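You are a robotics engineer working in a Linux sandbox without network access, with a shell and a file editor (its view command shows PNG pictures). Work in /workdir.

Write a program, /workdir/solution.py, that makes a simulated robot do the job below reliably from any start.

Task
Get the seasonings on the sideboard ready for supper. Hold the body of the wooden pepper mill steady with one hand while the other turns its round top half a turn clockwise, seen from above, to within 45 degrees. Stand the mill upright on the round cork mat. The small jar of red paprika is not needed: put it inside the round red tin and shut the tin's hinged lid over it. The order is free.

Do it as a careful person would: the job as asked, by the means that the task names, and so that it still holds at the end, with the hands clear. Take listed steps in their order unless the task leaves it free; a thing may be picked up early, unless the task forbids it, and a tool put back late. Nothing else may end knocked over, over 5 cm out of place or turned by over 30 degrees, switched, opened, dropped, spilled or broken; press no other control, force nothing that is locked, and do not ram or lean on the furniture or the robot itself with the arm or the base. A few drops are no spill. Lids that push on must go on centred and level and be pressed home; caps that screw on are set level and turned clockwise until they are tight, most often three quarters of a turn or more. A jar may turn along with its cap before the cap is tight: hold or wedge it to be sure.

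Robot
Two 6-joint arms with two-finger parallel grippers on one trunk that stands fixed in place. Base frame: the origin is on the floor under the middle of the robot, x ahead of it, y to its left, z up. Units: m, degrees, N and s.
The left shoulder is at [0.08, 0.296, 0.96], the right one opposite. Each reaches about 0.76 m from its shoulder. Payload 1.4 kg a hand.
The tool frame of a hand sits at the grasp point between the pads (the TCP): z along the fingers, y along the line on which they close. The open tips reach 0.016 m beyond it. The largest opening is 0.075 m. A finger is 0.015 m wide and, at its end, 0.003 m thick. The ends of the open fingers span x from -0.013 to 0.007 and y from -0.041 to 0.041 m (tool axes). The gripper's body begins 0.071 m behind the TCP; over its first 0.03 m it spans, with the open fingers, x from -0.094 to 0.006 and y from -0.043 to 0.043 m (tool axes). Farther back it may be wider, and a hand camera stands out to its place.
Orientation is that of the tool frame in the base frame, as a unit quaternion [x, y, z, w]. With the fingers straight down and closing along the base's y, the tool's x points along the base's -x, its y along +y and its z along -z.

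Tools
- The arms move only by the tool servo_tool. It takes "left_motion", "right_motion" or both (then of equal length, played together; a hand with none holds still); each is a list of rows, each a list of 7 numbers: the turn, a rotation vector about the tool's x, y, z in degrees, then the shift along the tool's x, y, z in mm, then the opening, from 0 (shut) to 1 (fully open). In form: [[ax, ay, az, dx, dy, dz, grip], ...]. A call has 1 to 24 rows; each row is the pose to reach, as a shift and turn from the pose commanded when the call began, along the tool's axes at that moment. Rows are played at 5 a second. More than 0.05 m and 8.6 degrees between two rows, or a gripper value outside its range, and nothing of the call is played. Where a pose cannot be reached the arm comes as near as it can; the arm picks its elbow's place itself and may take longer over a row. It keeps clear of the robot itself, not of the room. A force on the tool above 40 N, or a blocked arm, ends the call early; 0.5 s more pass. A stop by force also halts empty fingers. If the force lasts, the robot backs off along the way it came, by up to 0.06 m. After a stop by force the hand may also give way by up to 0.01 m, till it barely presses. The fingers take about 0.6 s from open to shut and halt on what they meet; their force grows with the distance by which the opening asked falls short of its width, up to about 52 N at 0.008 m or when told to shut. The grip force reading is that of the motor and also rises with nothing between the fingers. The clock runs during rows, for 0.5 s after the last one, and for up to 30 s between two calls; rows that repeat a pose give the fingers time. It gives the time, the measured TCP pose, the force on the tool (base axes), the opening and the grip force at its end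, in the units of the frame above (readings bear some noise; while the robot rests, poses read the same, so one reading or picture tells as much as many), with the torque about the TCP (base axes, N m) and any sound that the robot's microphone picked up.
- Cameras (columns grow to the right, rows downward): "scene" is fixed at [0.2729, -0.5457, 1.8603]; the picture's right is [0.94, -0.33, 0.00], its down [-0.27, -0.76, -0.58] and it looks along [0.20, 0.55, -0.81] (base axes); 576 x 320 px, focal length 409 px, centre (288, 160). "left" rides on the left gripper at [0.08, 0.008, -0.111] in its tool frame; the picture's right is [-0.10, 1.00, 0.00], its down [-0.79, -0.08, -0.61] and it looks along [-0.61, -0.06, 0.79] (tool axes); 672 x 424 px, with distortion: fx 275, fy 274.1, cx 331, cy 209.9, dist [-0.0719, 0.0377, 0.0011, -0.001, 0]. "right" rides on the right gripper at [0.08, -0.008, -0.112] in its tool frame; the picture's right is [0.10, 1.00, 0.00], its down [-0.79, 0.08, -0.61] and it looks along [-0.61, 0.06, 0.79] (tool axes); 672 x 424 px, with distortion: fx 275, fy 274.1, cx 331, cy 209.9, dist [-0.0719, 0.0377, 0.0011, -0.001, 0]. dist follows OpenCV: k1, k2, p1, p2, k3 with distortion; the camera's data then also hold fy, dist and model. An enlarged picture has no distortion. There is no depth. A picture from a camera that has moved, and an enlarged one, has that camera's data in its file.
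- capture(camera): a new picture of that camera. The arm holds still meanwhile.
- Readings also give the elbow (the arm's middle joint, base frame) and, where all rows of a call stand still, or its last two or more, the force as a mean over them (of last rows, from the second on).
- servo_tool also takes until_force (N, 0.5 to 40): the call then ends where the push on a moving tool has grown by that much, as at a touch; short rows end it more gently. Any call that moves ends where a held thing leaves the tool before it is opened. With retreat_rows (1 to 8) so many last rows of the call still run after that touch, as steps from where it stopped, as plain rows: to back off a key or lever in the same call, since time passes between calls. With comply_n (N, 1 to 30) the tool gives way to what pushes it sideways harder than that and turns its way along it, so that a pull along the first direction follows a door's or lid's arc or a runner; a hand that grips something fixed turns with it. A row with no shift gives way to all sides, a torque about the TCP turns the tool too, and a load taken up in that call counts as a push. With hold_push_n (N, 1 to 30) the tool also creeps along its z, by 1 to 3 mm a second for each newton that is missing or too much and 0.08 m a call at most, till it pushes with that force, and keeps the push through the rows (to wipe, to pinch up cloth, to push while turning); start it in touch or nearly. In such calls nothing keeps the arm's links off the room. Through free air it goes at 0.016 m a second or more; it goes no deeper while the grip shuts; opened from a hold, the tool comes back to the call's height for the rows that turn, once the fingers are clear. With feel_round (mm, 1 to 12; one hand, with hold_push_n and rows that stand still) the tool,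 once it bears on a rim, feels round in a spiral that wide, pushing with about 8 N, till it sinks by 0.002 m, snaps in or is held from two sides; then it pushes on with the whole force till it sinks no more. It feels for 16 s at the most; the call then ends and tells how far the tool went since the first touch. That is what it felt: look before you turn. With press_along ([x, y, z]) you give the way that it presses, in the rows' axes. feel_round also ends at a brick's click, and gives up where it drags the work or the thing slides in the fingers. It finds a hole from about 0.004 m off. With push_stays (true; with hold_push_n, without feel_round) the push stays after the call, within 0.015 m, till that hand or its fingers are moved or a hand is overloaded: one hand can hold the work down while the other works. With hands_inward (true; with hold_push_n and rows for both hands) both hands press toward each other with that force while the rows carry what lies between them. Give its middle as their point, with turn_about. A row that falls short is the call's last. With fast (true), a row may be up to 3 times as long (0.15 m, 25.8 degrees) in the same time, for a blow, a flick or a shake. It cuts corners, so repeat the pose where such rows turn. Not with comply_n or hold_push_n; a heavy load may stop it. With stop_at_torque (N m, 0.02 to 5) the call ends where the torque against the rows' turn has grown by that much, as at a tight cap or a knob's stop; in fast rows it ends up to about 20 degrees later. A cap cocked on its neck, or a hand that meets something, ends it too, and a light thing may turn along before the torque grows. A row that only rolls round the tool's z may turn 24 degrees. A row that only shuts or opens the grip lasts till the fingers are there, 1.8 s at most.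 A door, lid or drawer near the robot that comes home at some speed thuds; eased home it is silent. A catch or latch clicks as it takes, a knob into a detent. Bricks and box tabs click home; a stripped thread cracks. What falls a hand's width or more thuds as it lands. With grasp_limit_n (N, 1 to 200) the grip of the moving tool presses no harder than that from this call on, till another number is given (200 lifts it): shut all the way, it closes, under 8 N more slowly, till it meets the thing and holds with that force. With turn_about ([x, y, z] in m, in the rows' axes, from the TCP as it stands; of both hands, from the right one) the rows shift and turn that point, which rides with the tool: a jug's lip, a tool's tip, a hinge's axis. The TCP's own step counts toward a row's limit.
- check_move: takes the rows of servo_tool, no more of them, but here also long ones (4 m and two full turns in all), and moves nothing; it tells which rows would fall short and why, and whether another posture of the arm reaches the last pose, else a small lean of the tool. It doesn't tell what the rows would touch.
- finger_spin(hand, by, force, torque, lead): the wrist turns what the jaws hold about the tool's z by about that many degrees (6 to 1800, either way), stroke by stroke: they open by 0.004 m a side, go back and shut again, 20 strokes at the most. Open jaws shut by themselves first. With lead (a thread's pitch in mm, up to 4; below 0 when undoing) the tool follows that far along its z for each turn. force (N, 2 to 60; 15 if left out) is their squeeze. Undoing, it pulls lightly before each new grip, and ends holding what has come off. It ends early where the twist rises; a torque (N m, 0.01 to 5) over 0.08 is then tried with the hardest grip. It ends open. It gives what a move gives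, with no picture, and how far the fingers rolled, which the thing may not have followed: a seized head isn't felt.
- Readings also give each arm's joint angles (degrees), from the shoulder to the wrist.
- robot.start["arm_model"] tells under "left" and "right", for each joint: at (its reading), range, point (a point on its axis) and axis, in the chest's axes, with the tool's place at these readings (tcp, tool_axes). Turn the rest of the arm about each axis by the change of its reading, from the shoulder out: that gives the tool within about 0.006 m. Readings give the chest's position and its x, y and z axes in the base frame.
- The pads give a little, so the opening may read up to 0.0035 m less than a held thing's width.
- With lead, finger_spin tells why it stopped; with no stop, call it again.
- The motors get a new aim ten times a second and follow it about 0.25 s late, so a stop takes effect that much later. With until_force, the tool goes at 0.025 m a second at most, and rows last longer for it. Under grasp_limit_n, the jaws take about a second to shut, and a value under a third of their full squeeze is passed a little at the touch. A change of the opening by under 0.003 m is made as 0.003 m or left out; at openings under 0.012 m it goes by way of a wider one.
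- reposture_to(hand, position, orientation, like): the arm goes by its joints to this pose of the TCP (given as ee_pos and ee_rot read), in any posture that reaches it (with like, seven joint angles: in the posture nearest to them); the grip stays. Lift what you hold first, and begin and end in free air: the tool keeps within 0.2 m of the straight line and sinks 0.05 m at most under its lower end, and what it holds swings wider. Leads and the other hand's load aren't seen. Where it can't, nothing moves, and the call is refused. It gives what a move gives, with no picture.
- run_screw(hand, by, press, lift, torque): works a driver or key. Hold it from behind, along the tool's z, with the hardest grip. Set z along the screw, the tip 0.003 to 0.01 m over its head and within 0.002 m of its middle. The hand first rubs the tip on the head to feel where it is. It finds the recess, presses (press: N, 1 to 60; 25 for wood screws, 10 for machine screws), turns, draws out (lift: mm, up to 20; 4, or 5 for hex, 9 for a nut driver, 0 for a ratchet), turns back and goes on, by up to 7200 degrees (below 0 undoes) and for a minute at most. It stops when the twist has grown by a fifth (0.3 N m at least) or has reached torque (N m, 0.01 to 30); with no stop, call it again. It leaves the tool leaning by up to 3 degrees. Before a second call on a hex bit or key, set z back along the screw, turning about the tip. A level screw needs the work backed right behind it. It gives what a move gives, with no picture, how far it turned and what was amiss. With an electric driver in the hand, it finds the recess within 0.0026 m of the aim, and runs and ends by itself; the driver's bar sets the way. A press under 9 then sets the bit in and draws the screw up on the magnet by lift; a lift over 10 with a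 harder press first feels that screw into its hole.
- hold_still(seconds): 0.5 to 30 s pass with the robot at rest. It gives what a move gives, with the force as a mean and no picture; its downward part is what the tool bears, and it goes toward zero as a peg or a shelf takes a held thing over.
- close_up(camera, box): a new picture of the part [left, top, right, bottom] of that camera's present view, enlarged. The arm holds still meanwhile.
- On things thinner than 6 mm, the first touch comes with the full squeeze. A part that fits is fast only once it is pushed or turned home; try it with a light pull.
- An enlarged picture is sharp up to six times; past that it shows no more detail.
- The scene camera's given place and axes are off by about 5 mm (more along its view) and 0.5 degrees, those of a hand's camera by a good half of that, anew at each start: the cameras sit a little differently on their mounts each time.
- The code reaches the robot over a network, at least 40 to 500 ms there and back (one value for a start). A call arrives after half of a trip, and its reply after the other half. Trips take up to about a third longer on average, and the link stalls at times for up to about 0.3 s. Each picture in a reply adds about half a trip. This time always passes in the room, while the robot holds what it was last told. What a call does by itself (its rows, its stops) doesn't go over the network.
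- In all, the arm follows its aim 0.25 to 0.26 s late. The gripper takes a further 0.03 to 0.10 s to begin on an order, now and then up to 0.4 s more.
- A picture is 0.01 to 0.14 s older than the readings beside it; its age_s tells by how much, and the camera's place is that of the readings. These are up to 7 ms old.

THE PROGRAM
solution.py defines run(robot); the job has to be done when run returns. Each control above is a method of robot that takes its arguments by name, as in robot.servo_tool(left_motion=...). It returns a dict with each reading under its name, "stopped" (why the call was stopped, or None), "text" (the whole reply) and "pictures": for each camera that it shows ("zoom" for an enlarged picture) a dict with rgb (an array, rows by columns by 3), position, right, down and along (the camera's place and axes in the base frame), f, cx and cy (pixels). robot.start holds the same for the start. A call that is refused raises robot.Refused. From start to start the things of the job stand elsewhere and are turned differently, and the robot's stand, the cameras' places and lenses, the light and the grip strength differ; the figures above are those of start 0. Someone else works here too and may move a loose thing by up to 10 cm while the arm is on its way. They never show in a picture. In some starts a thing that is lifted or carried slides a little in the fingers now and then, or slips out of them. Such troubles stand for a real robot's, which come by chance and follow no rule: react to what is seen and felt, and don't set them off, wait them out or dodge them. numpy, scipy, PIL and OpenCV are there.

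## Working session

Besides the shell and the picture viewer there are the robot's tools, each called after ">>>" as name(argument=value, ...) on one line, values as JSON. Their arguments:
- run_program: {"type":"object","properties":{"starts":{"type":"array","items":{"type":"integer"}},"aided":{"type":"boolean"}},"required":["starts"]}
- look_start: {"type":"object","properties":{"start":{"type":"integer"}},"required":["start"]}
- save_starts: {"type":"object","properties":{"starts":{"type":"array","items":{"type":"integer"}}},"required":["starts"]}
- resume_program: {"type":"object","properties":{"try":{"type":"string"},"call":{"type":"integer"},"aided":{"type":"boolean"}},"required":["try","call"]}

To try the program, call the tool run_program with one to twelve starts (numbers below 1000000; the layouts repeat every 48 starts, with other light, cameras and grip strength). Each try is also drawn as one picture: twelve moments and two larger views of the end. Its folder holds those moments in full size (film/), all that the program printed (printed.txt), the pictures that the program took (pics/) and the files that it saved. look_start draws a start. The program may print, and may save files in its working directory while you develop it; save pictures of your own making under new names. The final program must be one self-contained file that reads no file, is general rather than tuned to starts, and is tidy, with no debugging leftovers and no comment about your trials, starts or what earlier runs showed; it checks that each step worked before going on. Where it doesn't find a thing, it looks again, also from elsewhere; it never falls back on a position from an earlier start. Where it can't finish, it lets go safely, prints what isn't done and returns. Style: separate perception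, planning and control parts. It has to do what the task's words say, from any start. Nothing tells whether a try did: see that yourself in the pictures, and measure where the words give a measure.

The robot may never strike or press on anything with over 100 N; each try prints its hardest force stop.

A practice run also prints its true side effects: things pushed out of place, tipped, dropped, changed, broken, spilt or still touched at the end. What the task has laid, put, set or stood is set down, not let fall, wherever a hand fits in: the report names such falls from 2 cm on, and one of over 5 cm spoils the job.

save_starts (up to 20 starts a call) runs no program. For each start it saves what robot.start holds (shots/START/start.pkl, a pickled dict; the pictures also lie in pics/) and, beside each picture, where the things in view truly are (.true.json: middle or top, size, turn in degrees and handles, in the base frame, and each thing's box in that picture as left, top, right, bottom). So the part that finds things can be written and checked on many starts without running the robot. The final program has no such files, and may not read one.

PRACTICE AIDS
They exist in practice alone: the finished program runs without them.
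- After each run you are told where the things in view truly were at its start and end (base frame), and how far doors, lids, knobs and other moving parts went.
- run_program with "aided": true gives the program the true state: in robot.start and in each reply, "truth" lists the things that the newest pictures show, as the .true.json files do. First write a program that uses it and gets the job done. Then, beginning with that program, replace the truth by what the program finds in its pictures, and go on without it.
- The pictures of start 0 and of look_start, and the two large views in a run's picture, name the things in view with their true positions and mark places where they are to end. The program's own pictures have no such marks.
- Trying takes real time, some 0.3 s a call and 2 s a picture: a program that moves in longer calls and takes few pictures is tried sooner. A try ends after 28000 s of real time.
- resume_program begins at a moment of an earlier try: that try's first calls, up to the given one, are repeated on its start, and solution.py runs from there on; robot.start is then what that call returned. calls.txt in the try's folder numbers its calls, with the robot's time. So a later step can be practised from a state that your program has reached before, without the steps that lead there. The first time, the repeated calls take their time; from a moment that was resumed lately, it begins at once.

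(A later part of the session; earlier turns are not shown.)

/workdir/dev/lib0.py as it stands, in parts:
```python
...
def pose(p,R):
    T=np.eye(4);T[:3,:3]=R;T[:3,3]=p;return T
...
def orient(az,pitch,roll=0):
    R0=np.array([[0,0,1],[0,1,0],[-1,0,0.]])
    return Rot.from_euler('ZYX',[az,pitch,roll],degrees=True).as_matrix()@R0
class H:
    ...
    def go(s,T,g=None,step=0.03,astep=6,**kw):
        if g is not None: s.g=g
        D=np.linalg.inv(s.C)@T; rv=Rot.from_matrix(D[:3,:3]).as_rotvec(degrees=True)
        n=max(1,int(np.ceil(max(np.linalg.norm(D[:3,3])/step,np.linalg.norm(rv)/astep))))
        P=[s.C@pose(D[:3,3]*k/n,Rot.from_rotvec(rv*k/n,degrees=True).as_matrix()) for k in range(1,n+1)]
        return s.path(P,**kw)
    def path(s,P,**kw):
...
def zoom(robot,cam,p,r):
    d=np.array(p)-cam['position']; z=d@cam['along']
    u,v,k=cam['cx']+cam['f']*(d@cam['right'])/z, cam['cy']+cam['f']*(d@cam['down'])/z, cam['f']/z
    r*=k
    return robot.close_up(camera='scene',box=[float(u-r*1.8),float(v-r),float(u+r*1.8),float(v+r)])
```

View /workdir/dev/v.png

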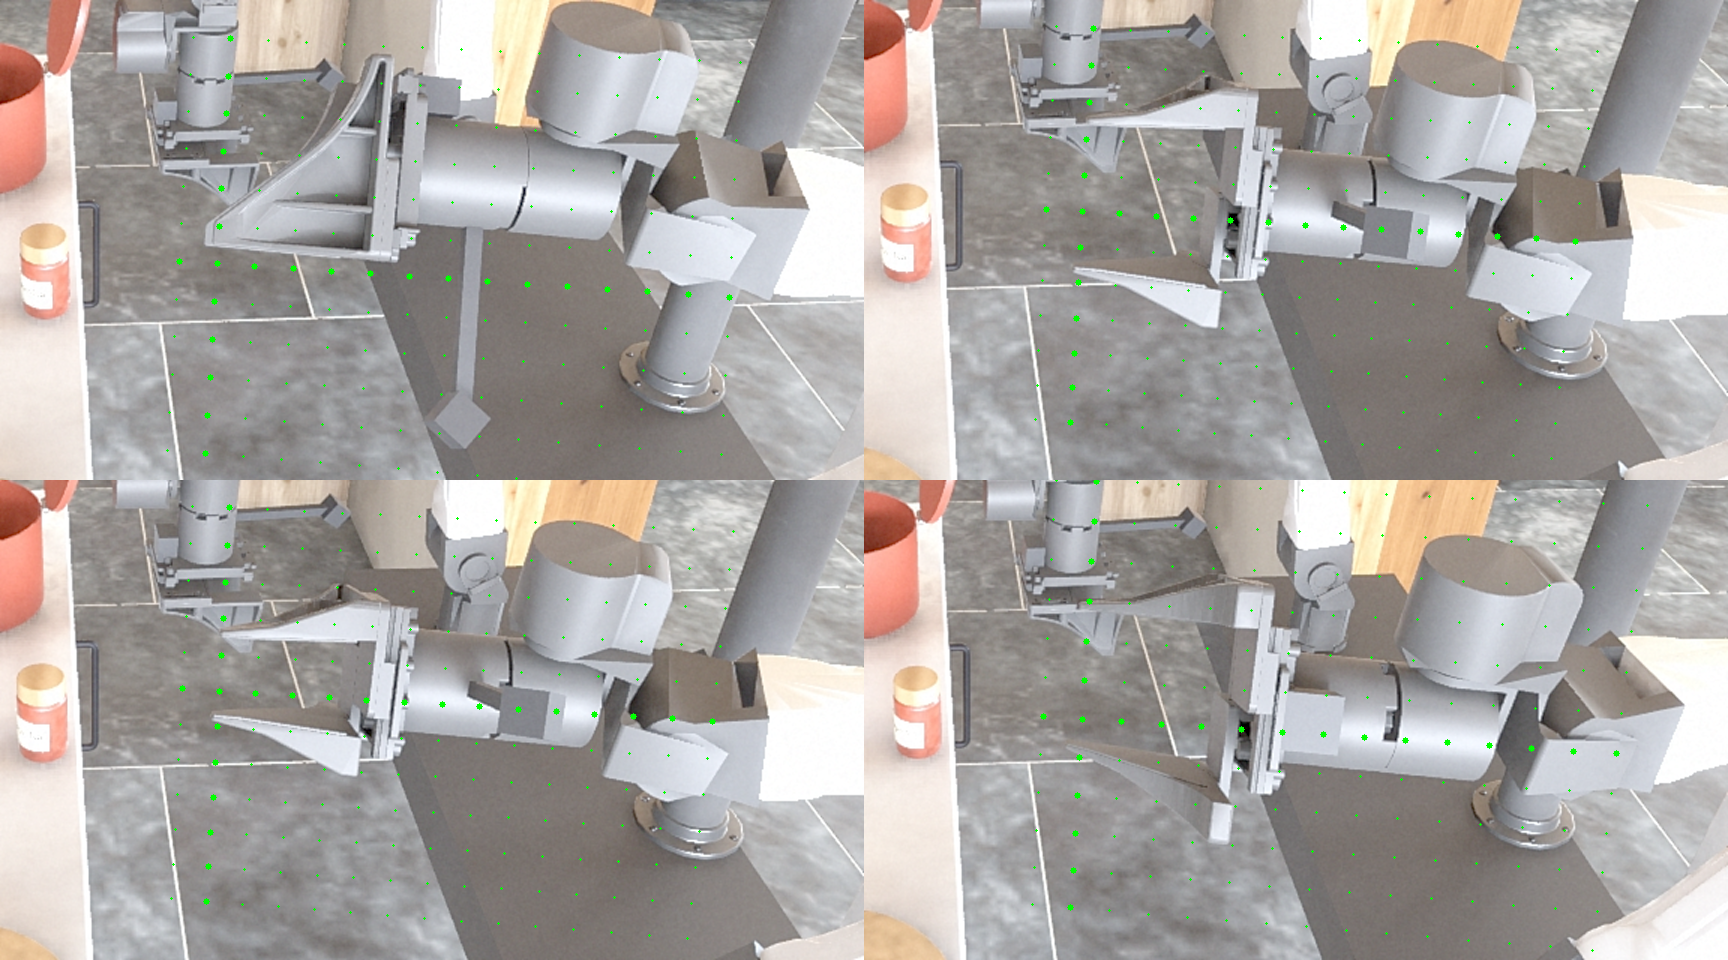

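View /workdir/dev/v2.png

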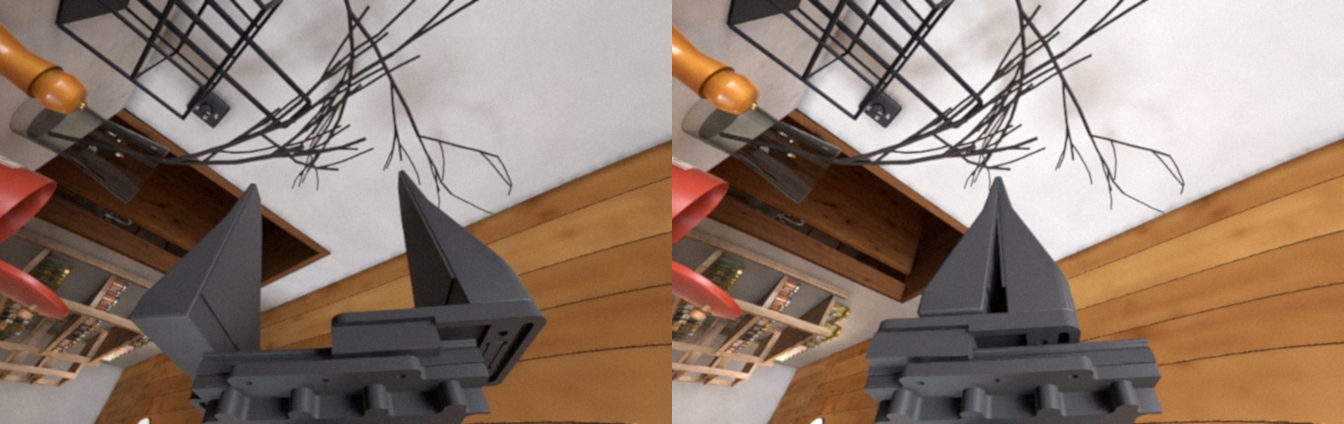

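```bash
cd /workdir; cat > solution.py <<'E'
import sys; sys.path.insert(0,'/workdir/dev')
from lib0 import *
def run(robot):
    s=robot.start; cam=s['pictures']['scene']
    T={t['name']:t for t in s['truth']}
    L=H(robot,'left'); R=H(robot,'right'); rec=[]
    L.go(pose([0.3,0.3,1.0],orient(0,90)))
    R.go(pose([0.3,-0.3,1.0],orient(0,90)))
    m=np.array(T['pepper mill']['centre']); j=np.array(T['paprika jar']['centre'])
    az=-50
    d=np.array([np.cos(np.radians(az)),np.sin(np.radians(az)),0])
    L.go(pose([0.42,0.2,1.1],orient(az,35)))
    for back,up in [(0.12,0.08),(0.07,0.03),(0.04,0.02)]:
        o=L.go(pose(m-d*back+[0,0,up],orient(az,35)))
        c=robot.capture(camera='left'); rec.append((o,c['pictures']['left']))
    c=robot.close_up(camera='left',box=[120,80,540,320]); rec.append((o,c['pictures']['zoom']))
    L.go(pose([0.42,0.2,1.1],orient(az,35)))
    lid=T['empty biscuits caddy lid']; tin=np.array(T['empty biscuits caddy']['centre'])
    piv=np.array(lid['pivot']); out=piv-tin; out[2]=0; out/=np.linalg.norm(out)
    def lidpt(a,u,n):
        a=np.radians(a); U=-out*np.cos(a)+np.array([0,0,np.sin(a)]); N=out*np.sin(a)+np.array([0,0,np.cos(a)])
        return piv+u*U+n*N
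    R.go(pose([0.36,-0.29,1.16],orient(0,25)),g=0)
    c=robot.capture(camera='right'); rec.append((R.o,c['pictures']['right']))
    for a in [112,105,98,92,86,80,72,60]:
        o=R.go(pose(lidpt(a,0.128,0.028),orient(0,25)),step=0.005)
        o=robot.hold_still(seconds=1)
        print(a,[ (t['now'],t['pivot']) for t in o['truth'] if 'lid' in t['name']],[(k,v) for k,v in o.items() if 'sound' in k or 'heard' in k])
    zoom(robot,cam,tin+[0,0,0.05],0.12)
    pickle.dump(rec,open('rec.pkl','wb'))
E
```

```text
(no output)
```

>>> run_program(starts=[36], aided=true)

```text
start 36: the program ran to its end; ended at 54 s after 30 calls; force stops 0; side effects: none; picture: runs/007_start36/film.png
truly, at the start (base frame, m): pepper mill middle [0.621, -0.025, 0.963], turned -52.0 degrees; pepper mill top middle [0.621, -0.025, 1.013], turned to -0.0 degrees (shut 0.0, open 360.0); cork trivet middle [0.576, 0.252, 0.937], turned 19.0 degrees; paprika jar middle [0.512, -0.041, 0.967], turned 134.0 degrees; empty biscuits caddy middle [0.578, -0.278, 0.98], turned 95.0 degrees; empty biscuits caddy lid middle [0.481, -0.286, 1.101], turned to 105.0 degrees (shut 0.0, open 105.0); wine cooler dial middle [0.515, 0.357, 0.812], turned to 70.0 degrees (shut 0.0, open 140.0)
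truly, at the end (base frame, m): pepper mill middle [0.621, -0.025, 0.963], turned -52.0 degrees; pepper mill top middle [0.621, -0.025, 1.013], turned to -0.0 degrees (shut 0.0, open 360.0); cork trivet middle [0.576, 0.252, 0.937], turned 19.0 degrees; paprika jar middle [0.512, -0.041, 0.967], turned 134.0 degrees; empty biscuits caddy middle [0.578, -0.278, 0.98], turned 95.0 degrees; empty biscuits caddy lid middle [0.579, -0.278, 1.036], turned to -0.0 degrees (shut 0.0, open 105.0); flared glass vase middle [0.75, -0.24, 1.03], turned -90.0 degrees; bunch of twigs middle [0.768, 0.069, 1.172], turned -89.0 degrees; radio volume dial middle [0.765, 0.402, 1.045], turned to 0.0 degrees (shut 0.0, open 140.0); wire bottle carrier middle [0.82, 0.075, 1.104], turned -90.0 degrees
truly, parts that move: pepper mill top turns from 0 (shut) to 360 (open) degrees: -0 at the start, -0 to -0 on the way, -0 at the end; empty biscuits caddy lid turns from 0 (shut) to 105 (open) degrees: 105 at the start, -0 to 105 on the way, -0 at the end; wine cooler dial turns from 0 (shut) to 140 (open) degrees: 70 at the start, 70 to 70 on the way, 70 at the end; radio volume dial turns from 0 (shut) to 140 (open) degrees: 0 at the start, 0 to 0 on the way, 0 at the end
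left t 1.7 tgt [0.3 0.3 1. ] err mm [-0.8  0.8 -3.4] deg [ 0.3  0.8 -0.2] F [-1.2, 0.7, -3.2] w 0.075 None []
right t 3.6 tgt [ 0.3 -0.3  1. ] err mm [-0.2  1.6 -3.5] deg [-0.   0.6  0.2] F [-2.4, -0.5, -3.8] w 0.075 None []
left t 7.1 tgt [0.42 0.2  1.1 ] err mm [-0.9  0.2  0.5] deg [0.5 0.1 0.3] F [-1.6, -0.3, -1.4] w 0.075 None []
left t 9.5 tgt [0.544 0.067 1.043] err mm [-3.5  1.8 -0.6] deg [ 0.3  0.3 -0.3] F [-7.6, 3.2, -3.8] w 0.075 None []
left t 11.8 tgt [0.576 0.029 0.993] err mm [-3.5  2.3  0.2] deg [ 0.4  0.3 -0.3] F [-7.3, 3.6, -1.6] w 0.075 None []
left t 13.7 tgt [0.595 0.006 0.983] err mm [-0.7  1.1  3.1] deg [ 0.1 -0.5 -0.3] F [-10.8, 5.3, -3.3] w 0.075 None []
left t 17.9 tgt [0.42 0.2  1.1 ] err mm [ 2.3 -0.3 -3.9] deg [0.5 0.3 0.4] F [4.6, -0.8, 1.8] w 0.075 None []
right t 21.1 tgt [ 0.36 -0.29  1.16] err mm [-0.6  0.   0.3] deg [0.3 0.4 0. ] F [0.6, -1.2, 2.6] w 0.0 None []
right t 25.7 tgt [ 0.431 -0.29   1.139] err mm [-2.8  0.9 -5. ] deg [ 0.2  0.9 -0.1] F [-2.5, 0.4, -2.6] w 0.0 None []
112 [(105.0, [0.505, -0.284, 1.031])] []
right t 29.4 tgt [ 0.445 -0.289  1.147] err mm [-1.9  0.4 -1.7] deg [ 0.3  0.  -0.1] F [-2.8, 0.3, -3.6] w 0.0 None []
105 [(105.0, [0.505, -0.284, 1.031])] []
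right t 33.1 tgt [ 0.46  -0.288  1.154] err mm [-1.1  0.5 -1. ] deg [ 0.3 -0.3  0. ] F [-1.8, -0.1, -3.6] w 0.0 None []
98 [(100.4, [0.505, -0.284, 1.031])] []
right t 36.6 tgt [ 0.473 -0.287  1.158] err mm [-1.6 -0.3 -0.3] deg [ 0.3 -0.3  0. ] F [-4.5, 0.3, -5.8] w 0.0 None []
92 [(94.6, [0.505, -0.284, 1.031])] []
right t 40.1 tgt [ 0.486 -0.286  1.161] err mm [-1.5  0.3  0.1] deg [ 0.3 -0.3  0. ] F [-4.3, 0.2, -3.6] w 0.0 None []
86 [(88.7, [0.505, -0.284, 1.031])] []
right t 43.6 tgt [ 0.5   -0.284  1.162] err mm [-1.9  0.  -0.2] deg [ 0.3 -0.3  0. ] F [-2.7, -0.6, -2.7] w 0.0 None []
80 [(83.0, [0.505, -0.284, 1.031])] []
right t 47.2 tgt [ 0.518 -0.283  1.161] err mm [-2.6 -0.3 -1.2] deg [ 0.2  0.2 -0. ] F [-4.2, -0.2, -4.1] w 0.0 None []
72 [(75.6, [0.505, -0.284, 1.031])] []
right t 51.3 tgt [ 0.545 -0.281  1.156] err mm [-4.2 -0.8 -2.8] deg [0.2 0.7 0.1] F [-4.6, -0.4, -3.3] w 0.0 None []
60 [(-0.0, [0.505, -0.284, 1.031])] []
```

```bash
cd /workdir; cat > dev/g2.py <<'E'
import sys,glob; sys.path.insert(0,'dev')
from lib0 import *
rec=pickle.load(open('runs/007_start36/rec.pkl','rb'))
ims=[cv2.resize(c['rgb'][::-1,::-1,::-1],(672,424)) for o,c in rec]
print([c['rgb'].shape for o,c in rec],{k:v for k,v in rec[3][1].items() if k!='rgb'})
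ims.append(cv2.resize(cv2.imread(sorted(glob.glob('runs/007_start36/pics/*zoom.png'))[-1]),(672,424)))
cv2.imwrite('dev/v.png',np.vstack([np.hstack(ims[:2]),np.hstack(ims[2:4]),np.hstack(ims[4:6])]))
E
python3 dev/g2.py; tail -5 runs/007_start36/calls.txt
```

```text
[(424, 672, 3), (424, 672, 3), (424, 672, 3), (422, 672, 3), (424, 672, 3)] {'position': array([0.5133, 0.1176, 0.9845]), 'right': array([0.8   , 0.5935, 0.0882]), 'down': array([-0.1015, -0.0111,  0.9948]), 'along': array([ 0.5913, -0.8047,  0.0514]), 'f': 424.6, 'cx': 336.6, 'cy': 227.7, 'age_s': 0.033}
26 47.2 s servo_tool
27 49.1 s hold_still
28 51.3 s servo_tool
29 53.3 s hold_still
30 53.7 s close_up
```

View /workdir/dev/v.png

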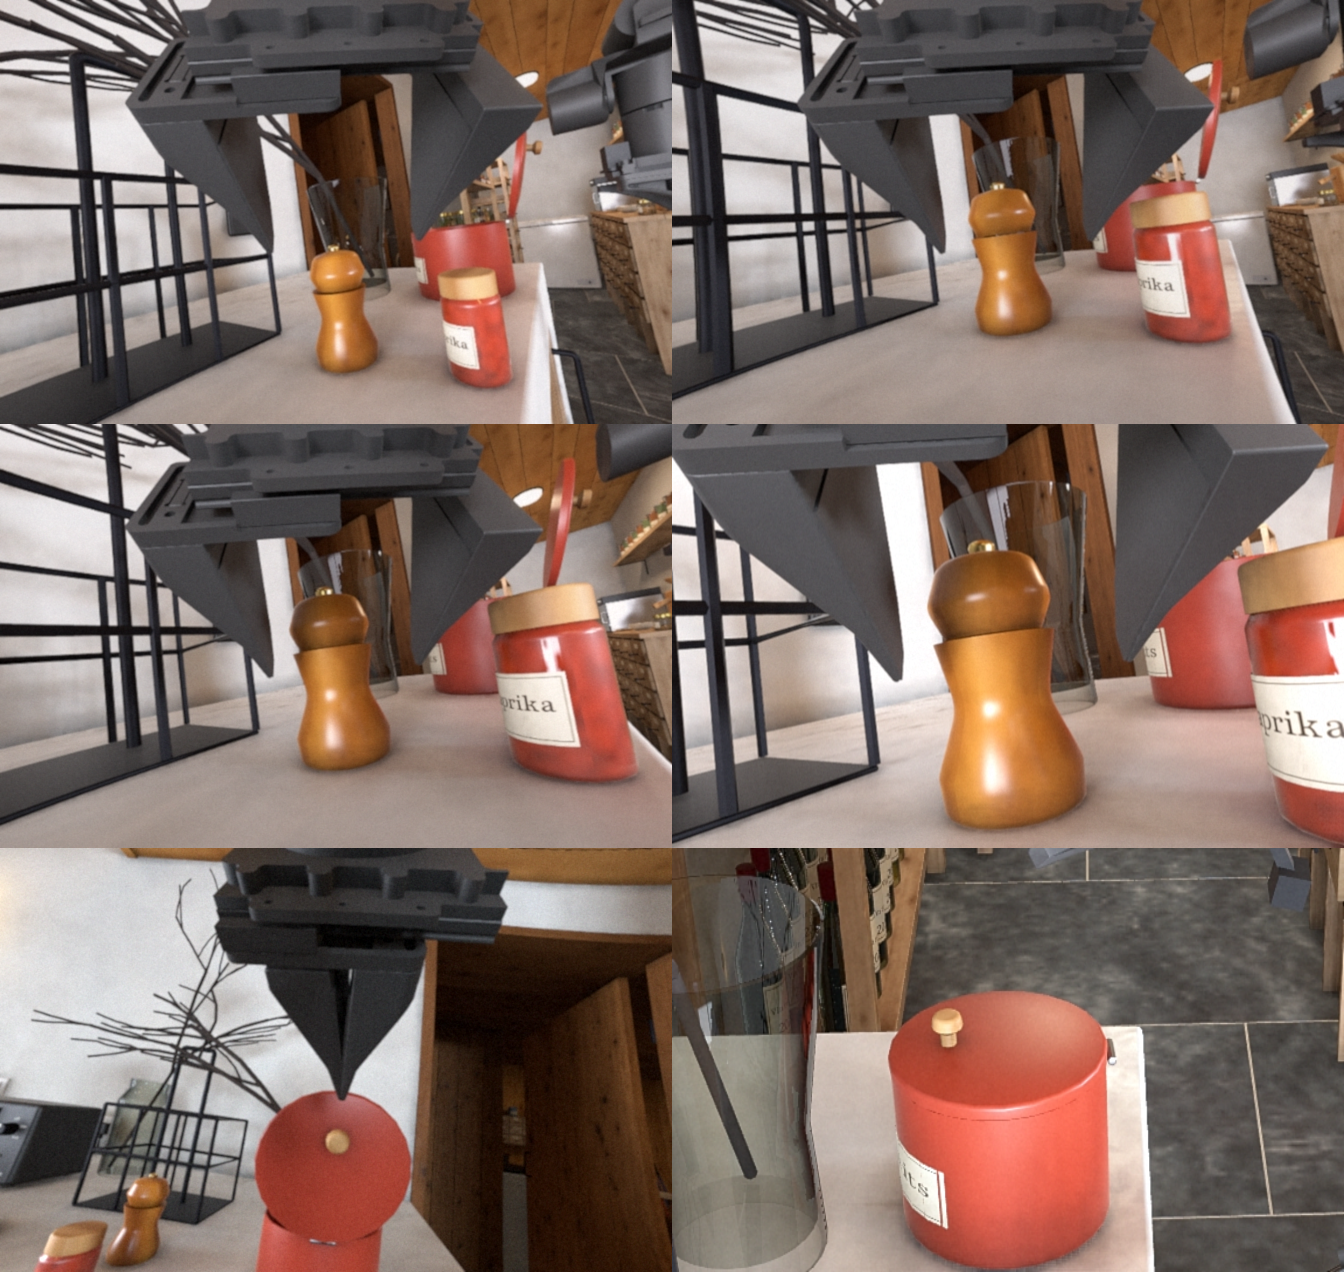

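```bash
cd /workdir; cat > solution.py <<'E'
import sys; sys.path.insert(0,'/workdir/dev')
from lib0 import *
def run(robot):
    s=robot.start; cam=s['pictures']['scene']
    T={t['name']:t for t in s['truth']}
    L=H(robot,'left'); R=H(robot,'right'); rec=[]
    L.go(pose([0.3,0.3,1.0],orient(0,90)))
    R.go(pose([0.3,-0.3,1.0],orient(0,90)))
    m=np.array(T['pepper mill']['centre']); j=np.array(T['paprika jar']['centre']); tin=np.array(T['empty biscuits caddy']['centre'])
    def snap(h,p=None,r=0.07):
        c=robot.capture(camera=h.h)['pictures'][h.h]
        rec.append((h.h,h.o,c,'full'))
        if p is not None:
            d=p-c['position'];z=d@c['along'];u,v,k=c['cx']+c['f']*(d@c['right'])/z, c['cy']+c['f']*(d@c['down'])/z, c['f']/z*r
            c=robot.close_up(camera=h.h,box=[float(max(0,u-1.58*k)),float(max(0,v-k)),float(min(671,u+1.58*k)),float(min(423,v+k))])['pictures']['zoom']
            rec.append((h.h,h.o,c,'zoom'))
    def dirv(az): return np.array([np.cos(np.radians(az)),np.sin(np.radians(az)),0])
    L.go(pose([0.38,0.2,1.1],orient(-20,35)))
    for az,pitch,back,up in [(-20,60,0.12,0.13),(-20,35,0.1,0.08),(-50,35,0.07,0.05),(-50,20,0.06,0.10),(-10,35,0.06,0.04),(-10,10,0.06,0.09),(-20,60,0.12,0.13)]:
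        L.go(pose(m-dirv(az)*back+[0,0,up],orient(az,pitch)))
        snap(L,m+[0,0,0.02] if up<0.06 else None,0.075)
    L.go(pose([0.33,0.3,1.1],orient(-20,50)))
    R.go(pose([0.36,-0.25,1.1],orient(20,35)))
    for az,pitch,back,up in [(20,60,0.14,0.13),(20,35,0.12,0.08),(45,35,0.07,0.05),(45,20,0.06,0.10),(10,35,0.06,0.04),(10,10,0.06,0.09),(20,60,0.14,0.13)]:
        R.go(pose(j-dirv(az)*back+[0,0,up],orient(az,pitch)))
        snap(R,j if up<0.06 else None,0.06)
    for p,az,pitch in [([0.38,-0.2,1.08],-10,40),([0.4,-0.3,1.15],0,60),([0.42,-0.38,1.05],30,30)]:
        R.go(pose(p,orient(az,pitch))); snap(R)
    for p,r in [(tin+[0,0,0.07],0.15),(T['cork trivet']['centre'],0.1),(m+[0,0,0.02],0.07),(j,0.07)]:
        rec.append(('scene',R.o,zoom(robot,cam,p,r)['pictures']['zoom'],'zoom'))
    pickle.dump((T,rec),open('rec.pkl','wb'))
E
```

```text
(no output)
```

>>> run_program(starts=[44,37], aided=true)

```text
start 44: the program ran to its end; ended at 63 s after 47 calls; force stops 0; side effects: none; picture: runs/008_start44/film.png
truly, at the start (base frame, m): pepper mill middle [0.559, 0.024, 0.963], turned -86.0 degrees; pepper mill top middle [0.559, 0.024, 1.013], turned to -0.0 degrees (shut 0.0, open 360.0); cork trivet middle [0.575, 0.274, 0.937], turned 15.0 degrees; paprika jar middle [0.622, -0.059, 0.967], turned -180.0 degrees; empty biscuits caddy middle [0.551, -0.229, 0.98], turned -143.0 degrees; empty biscuits caddy lid middle [0.61, -0.306, 1.101], turned to 105.0 degrees (shut 0.0, open 105.0)
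truly, at the end (base frame, m): pepper mill middle [0.559, 0.024, 0.963], turned -86.0 degrees; pepper mill top middle [0.559, 0.024, 1.013], turned to -0.0 degrees (shut 0.0, open 360.0); cork trivet middle [0.575, 0.274, 0.937], turned 15.0 degrees; paprika jar middle [0.622, -0.059, 0.967], turned -180.0 degrees; empty biscuits caddy middle [0.552, -0.229, 0.98], turned -143.0 degrees; empty biscuits caddy lid middle [0.61, -0.307, 1.101], turned to 105.0 degrees (shut 0.0, open 105.0); flared glass vase middle [0.75, -0.14, 1.03], turned -90.0 degrees
truly, parts that move: pepper mill top turns from 0 (shut) to 360 (open) degrees: -0 at the start, -0 to -0 on the way, -0 at the end; empty biscuits caddy lid turns from 0 (shut) to 105 (open) degrees: 105 at the start, 105 to 105 on the way, 105 at the end
 0.2  1.1 ] err mm [-0.5  0.6  0.2] deg [-0.   0.5  0.5] F [0.8, 0.1, 0.1] w 0.0751 None []
left t 8.3 tgt [0.446 0.065 1.093] err mm [-0.1  1.4  2.8] deg [-0.4 -0.5 -0.5] F [-7.5, 5.2, -6.8] w 0.0751 None []
left t 11.1 tgt [0.465 0.058 1.043] err mm [ 1.1  0.6 -3.3] deg [ 0.   0.7 -0. ] F [6.2, -3.0, 2.7] w 0.0751 None []
left t 13.5 tgt [0.514 0.078 1.013] err mm [-1.8  0.5  2.4] deg [-0.1 -0.5  0.5] F [-5.8, 1.6, -1.8] w 0.0751 None []
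left t 16.2 tgt [0.52  0.07  1.063] err mm [ 1.2 -1.2 -5.3] deg [0.4 0.1 0.1] F [5.5, -2.4, 2.0] w 0.0751 None []
left t 19.3 tgt [0.5   0.034 1.003] err mm [-1.3  1.3  3.2] deg [-0.2 -0.6 -0.3] F [-2.3, 3.1, -0.3] w 0.0751 None []
left t 22.5 tgt [0.5   0.034 1.053] err mm [ 1.4 -1.2 -4.9] deg [ 0.3  0.7 -0.1] F [3.9, -2.5, 1.6] w 0.0751 None []
left t 25.8 tgt [0.446 0.065 1.093] err mm [-2.6  0.5 -0.4] deg [-0.2 -0.1  0.2] F [-8.2, 4.9, -8.4] w 0.0751 None []
left t 29.2 tgt [0.33 0.3  1.1 ] err mm [2.2 0.7 0.9] deg [ 0.1 -0.  -0.1] F [3.9, 1.5, 3.7] w 0.0751 None []
right t 32.1 tgt [ 0.36 -0.25  1.1 ] err mm [-1.1 -1.1 -0. ] deg [ 0.1  0.3 -0.4] F [2.9, -2.4, 4.9] w 0.0751 None []
right t 34.4 tgt [ 0.49  -0.107  1.097] err mm [-4.4 -4.1 -4.6] deg [-0.   0.3  0.4] F [0.6, 0.0, -0.1] w 0.0751 None [('right hand out of reach, approached as far as the arm can', 'row 7 (row 7: joint 4 at its end (1 is at the shoulder); short by 0.004 m and 1.0 degrees)')]
right t 36.9 tgt [ 0.509 -0.1    1.047] err mm [-3.6 -3.7 -9.6] deg [ 0.1  0.8 -0.2] F [2.7, 1.6, -0.3] w 0.0751 None []
right t 39.4 tgt [ 0.573 -0.108  1.017] err mm [-4.8 -1.7  2.4] deg [ 0.5 -0.8 -0.3] F [-10.3, -1.1, -4.5] w 0.0751 None []
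right t 42.1 tgt [ 0.58  -0.101  1.067] err mm [-3.  -0.7 -6.8] deg [0.1 0.4 0.1] F [7.6, 2.2, 3.7] w 0.0751 None []
right t 45.0 tgt [ 0.563 -0.069  1.007] err mm [-2.3 -5.2  3.4] deg [ 0.4 -1.   0.4] F [-2.8, -1.3, 0.4] w 0.0751 None []
right t 48.1 tgt [ 0.563 -0.069  1.057] err mm [-1.5 -3.9 -5. ] deg [ 0.3  0.2 -0. ] F [1.8, -0.6, -0.7] w 0.0751 None []
right t 51.4 tgt [ 0.49  -0.107  1.097] err mm [-6.8 -2.6 -0.2] deg [ 0.1 -0.4  0.2] F [-6.2, -1.6, -3.1] w 0.0751 None []
right t 54.1 tgt [ 0.38 -0.2   1.08] err mm [-1.9 -4.2 -7. ] deg [-0.   0.   0.2] F [0.3, -2.0, -1.0] w 0.0751 None []
right t 56.6 tgt [ 0.4  -0.3   1.15] err mm [-3.9 -0.9 -1.4] deg [ 0.1 -0.9 -0.1] F [-5.6, 1.3, -8.9] w 0.0751 None []
right t 59.9 tgt [ 0.42 -0.38  1.05] err mm [-3.9 -1.6  0.2] deg [-0.  -0.7 -0.3] F [3.2, -0.6, 2.7] w 0.0751 None []

start 37: the program ran to its end; ended at 47 s after 47 calls; force stops 0; side effects: none; picture: runs/008_start37/film.png
truly, at the start (base frame, m): pepper mill middle [0.519, 0.036, 0.963], turned -166.0 degrees; pepper mill top middle [0.519, 0.036, 1.013], turned to -0.0 degrees (shut 0.0, open 360.0); cork trivet middle [0.577, 0.226, 0.937], turned -55.0 degrees; paprika jar middle [0.503, -0.056, 0.967], turned -17.0 degrees; empty biscuits caddy middle [0.547, -0.248, 0.98], turned -95.0 degrees; empty biscuits caddy lid middle [0.644, -0.256, 1.101], turned to 105.0 degrees (shut 0.0, open 105.0)
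truly, at the end (base frame, m): pepper mill middle [0.519, 0.036, 0.963], turned -166.0 degrees; pepper mill top middle [0.519, 0.036, 1.013], turned to -0.0 degrees (shut 0.0, open 360.0); cork trivet middle [0.577, 0.226, 0.937], turned -55.0 degrees; paprika jar middle [0.503, -0.056, 0.967], turned -17.0 degrees; empty biscuits caddy middle [0.547, -0.248, 0.98], turned -95.0 degrees; empty biscuits caddy lid middle [0.644, -0.256, 1.101], turned to 105.0 degrees (shut 0.0, open 105.0); flared glass vase middle [0.75, -0.14, 1.03], turned -90.0 degrees
truly, parts that move: pepper mill top turns from 0 (shut) to 360 (open) degrees: -0 at the start, -0 to -0 on the way, -0 at the end; empty biscuits caddy lid turns from 0 (shut) to 105 (open) degrees: 105 at the start, 105 to 105 on the way, 105 at the end; wine cooler dial turns from 0 (shut) to 140 (open) degrees: 70 at the start, 70 to 70 on the way, 70 at the end
 [-0.1  0.8  0.1] F [-0.8, 1.5, -3.5] w 0.075 None []
right t 3.0 tgt [ 0.3 -0.3  1. ] err mm [-0.2  0.1 -4.5] deg [0.3 1.  0. ] F [-1.5, 0.2, -2.7] w 0.075 None []
left t 5.6 tgt [0.38 0.2  1.1 ] err mm [1.  1.4 0.5] deg [0.  0.7 0.5] F [1.2, 1.9, 1.5] w 0.075 None []
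left t 7.5 tgt [0.406 0.077 1.093] err mm [-0.9  0.9  1.4] deg [-0.3 -0.1 -0.1] F [-7.1, 6.0, -7.1] w 0.075 None []
left t 9.3 tgt [0.425 0.07  1.043] err mm [ 0.9 -0.8 -3.3] deg [0.1 1.  0.1] F [1.0, 0.0, -0.5] w 0.075 None []
left t 11.3 tgt [0.474 0.09  1.013] err mm [-1.5  0.2  1.2] deg [ 0.1 -0.4  0.4] F [-8.1, 1.0, -4.3] w 0.075 None []
left t 12.9 tgt [0.48  0.082 1.063] err mm [ 1.1 -0.9 -4.2] deg [ 0.7  0.7 -0. ] F [1.3, -2.0, -0.6] w 0.075 None []
left t 15.4 tgt [0.46  0.046 1.003] err mm [-0.9  1.3  1. ] deg [-0.  -0.1 -0.4] F [-3.9, 3.8, -3.0] w 0.075 None []
left t 17.4 tgt [0.46  0.046 1.053] err mm [ 1.5 -0.  -4.1] deg [ 0.2  0.9 -0.1] F [4.0, -3.1, 1.5] w 0.075 None []
left t 20.2 tgt [0.406 0.077 1.093] err mm [-1.4 -0.   0. ] deg [-0.1 -0.3  0.1] F [-7.4, 3.1, -6.7] w 0.075 None []
left t 22.7 tgt [0.33 0.3  1.1 ] err mm [ 3.9 -0.4  1.2] deg [ 0.4 -0.3  0.3] F [2.6, -1.1, 3.3] w 0.075 None []
right t 25.4 tgt [ 0.36 -0.25  1.1 ] err mm [ 0.4 -1.6 -0.4] deg [ 0.   0.5 -0.5] F [1.6, 0.4, 3.1] w 0.075 None []
right t 27.1 tgt [ 0.371 -0.104  1.097] err mm [-0.6 -0.9 -0.3] deg [-0.  -0.1  0.2] F [-5.7, -3.8, -6.4] w 0.075 None []
right t 28.9 tgt [ 0.39  -0.097  1.047] err mm [ 0.4  0.4 -0.5] deg [ 0.5  0.7 -0.2] F [4.3, 2.0, 3.1] w 0.075 None []
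right t 30.9 tgt [ 0.454 -0.105  1.017] err mm [-3.8 -0.6 -2.3] deg [-0.1  0.6 -0.4] F [-6.6, -1.0, -1.7] w 0.075 None []
right t 32.6 tgt [ 0.461 -0.098  1.067] err mm [ 1.7 -0.1 -3.1] deg [-0.3  0.4 -0.2] F [0.7, 1.6, 0.4] w 0.075 None []
right t 34.9 tgt [ 0.444 -0.066  1.007] err mm [-0.4 -1.1 -0.3] deg [ 0.2 -0.4  0.2] F [-2.6, -2.5, -2.8] w 0.075 None []
right t 37.0 tgt [ 0.444 -0.066  1.057] err mm [ 1.7  0.8 -2.3] deg [0.1 0.6 0.3] F [2.8, 2.1, 1.2] w 0.075 None []
right t 39.6 tgt [ 0.371 -0.104  1.097] err mm [-0.3  0.1  0.4] deg [ 0.1 -0.3 -0.2] F [1.4, 1.5, 1.5] w 0.075 None []
right t 41.7 tgt [ 0.38 -0.2   1.08] err mm [ 0.1  2.8 -0.3] deg [-0.1  0.3  0.6] F [2.3, 1.3, 3.4] w 0.075 None []
right t 43.6 tgt [ 0.4  -0.3   1.15] err mm [-0.9 -1.  -0.8] deg [-0.1 -0.  -0.3] F [-3.0, 0.9, -5.6] w 0.075 None []
right t 46.0 tgt [ 0.42 -0.38  1.05] err mm [-0.2 -0.3  3.9] deg [-0.4  0.1 -0.5] F [0.5, 0.8, 2.6] w 0.075 None []
```

```bash
cd /workdir; cat > dev/g3.py <<'E'
import sys,glob; sys.path.insert(0,'dev')
from lib0 import *
T,rec=pickle.load(open('runs/008_start44/rec.pkl','rb'))
T2,rec2=pickle.load(open('runs/008_start37/rec.pkl','rb'))
z=[r for r in rec if r[3]=='zoom']; z2=[r for r in rec2 if r[3]=='zoom']
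ims=[cv2.resize(r[2]['rgb'][::-1,::-1,::-1] if r[0]!='scene' else r[2]['rgb'][:,:,::-1],(672,400)) for r in [z[1],z2[1],z[3],z2[2],z[4],z2[5]]]
cv2.imwrite('dev/v.png',np.vstack([np.hstack(ims[:2]),np.hstack(ims[2:4]),np.hstack(ims[4:6])]))
E
python3 dev/g3.py
```

```text
(no output)
```

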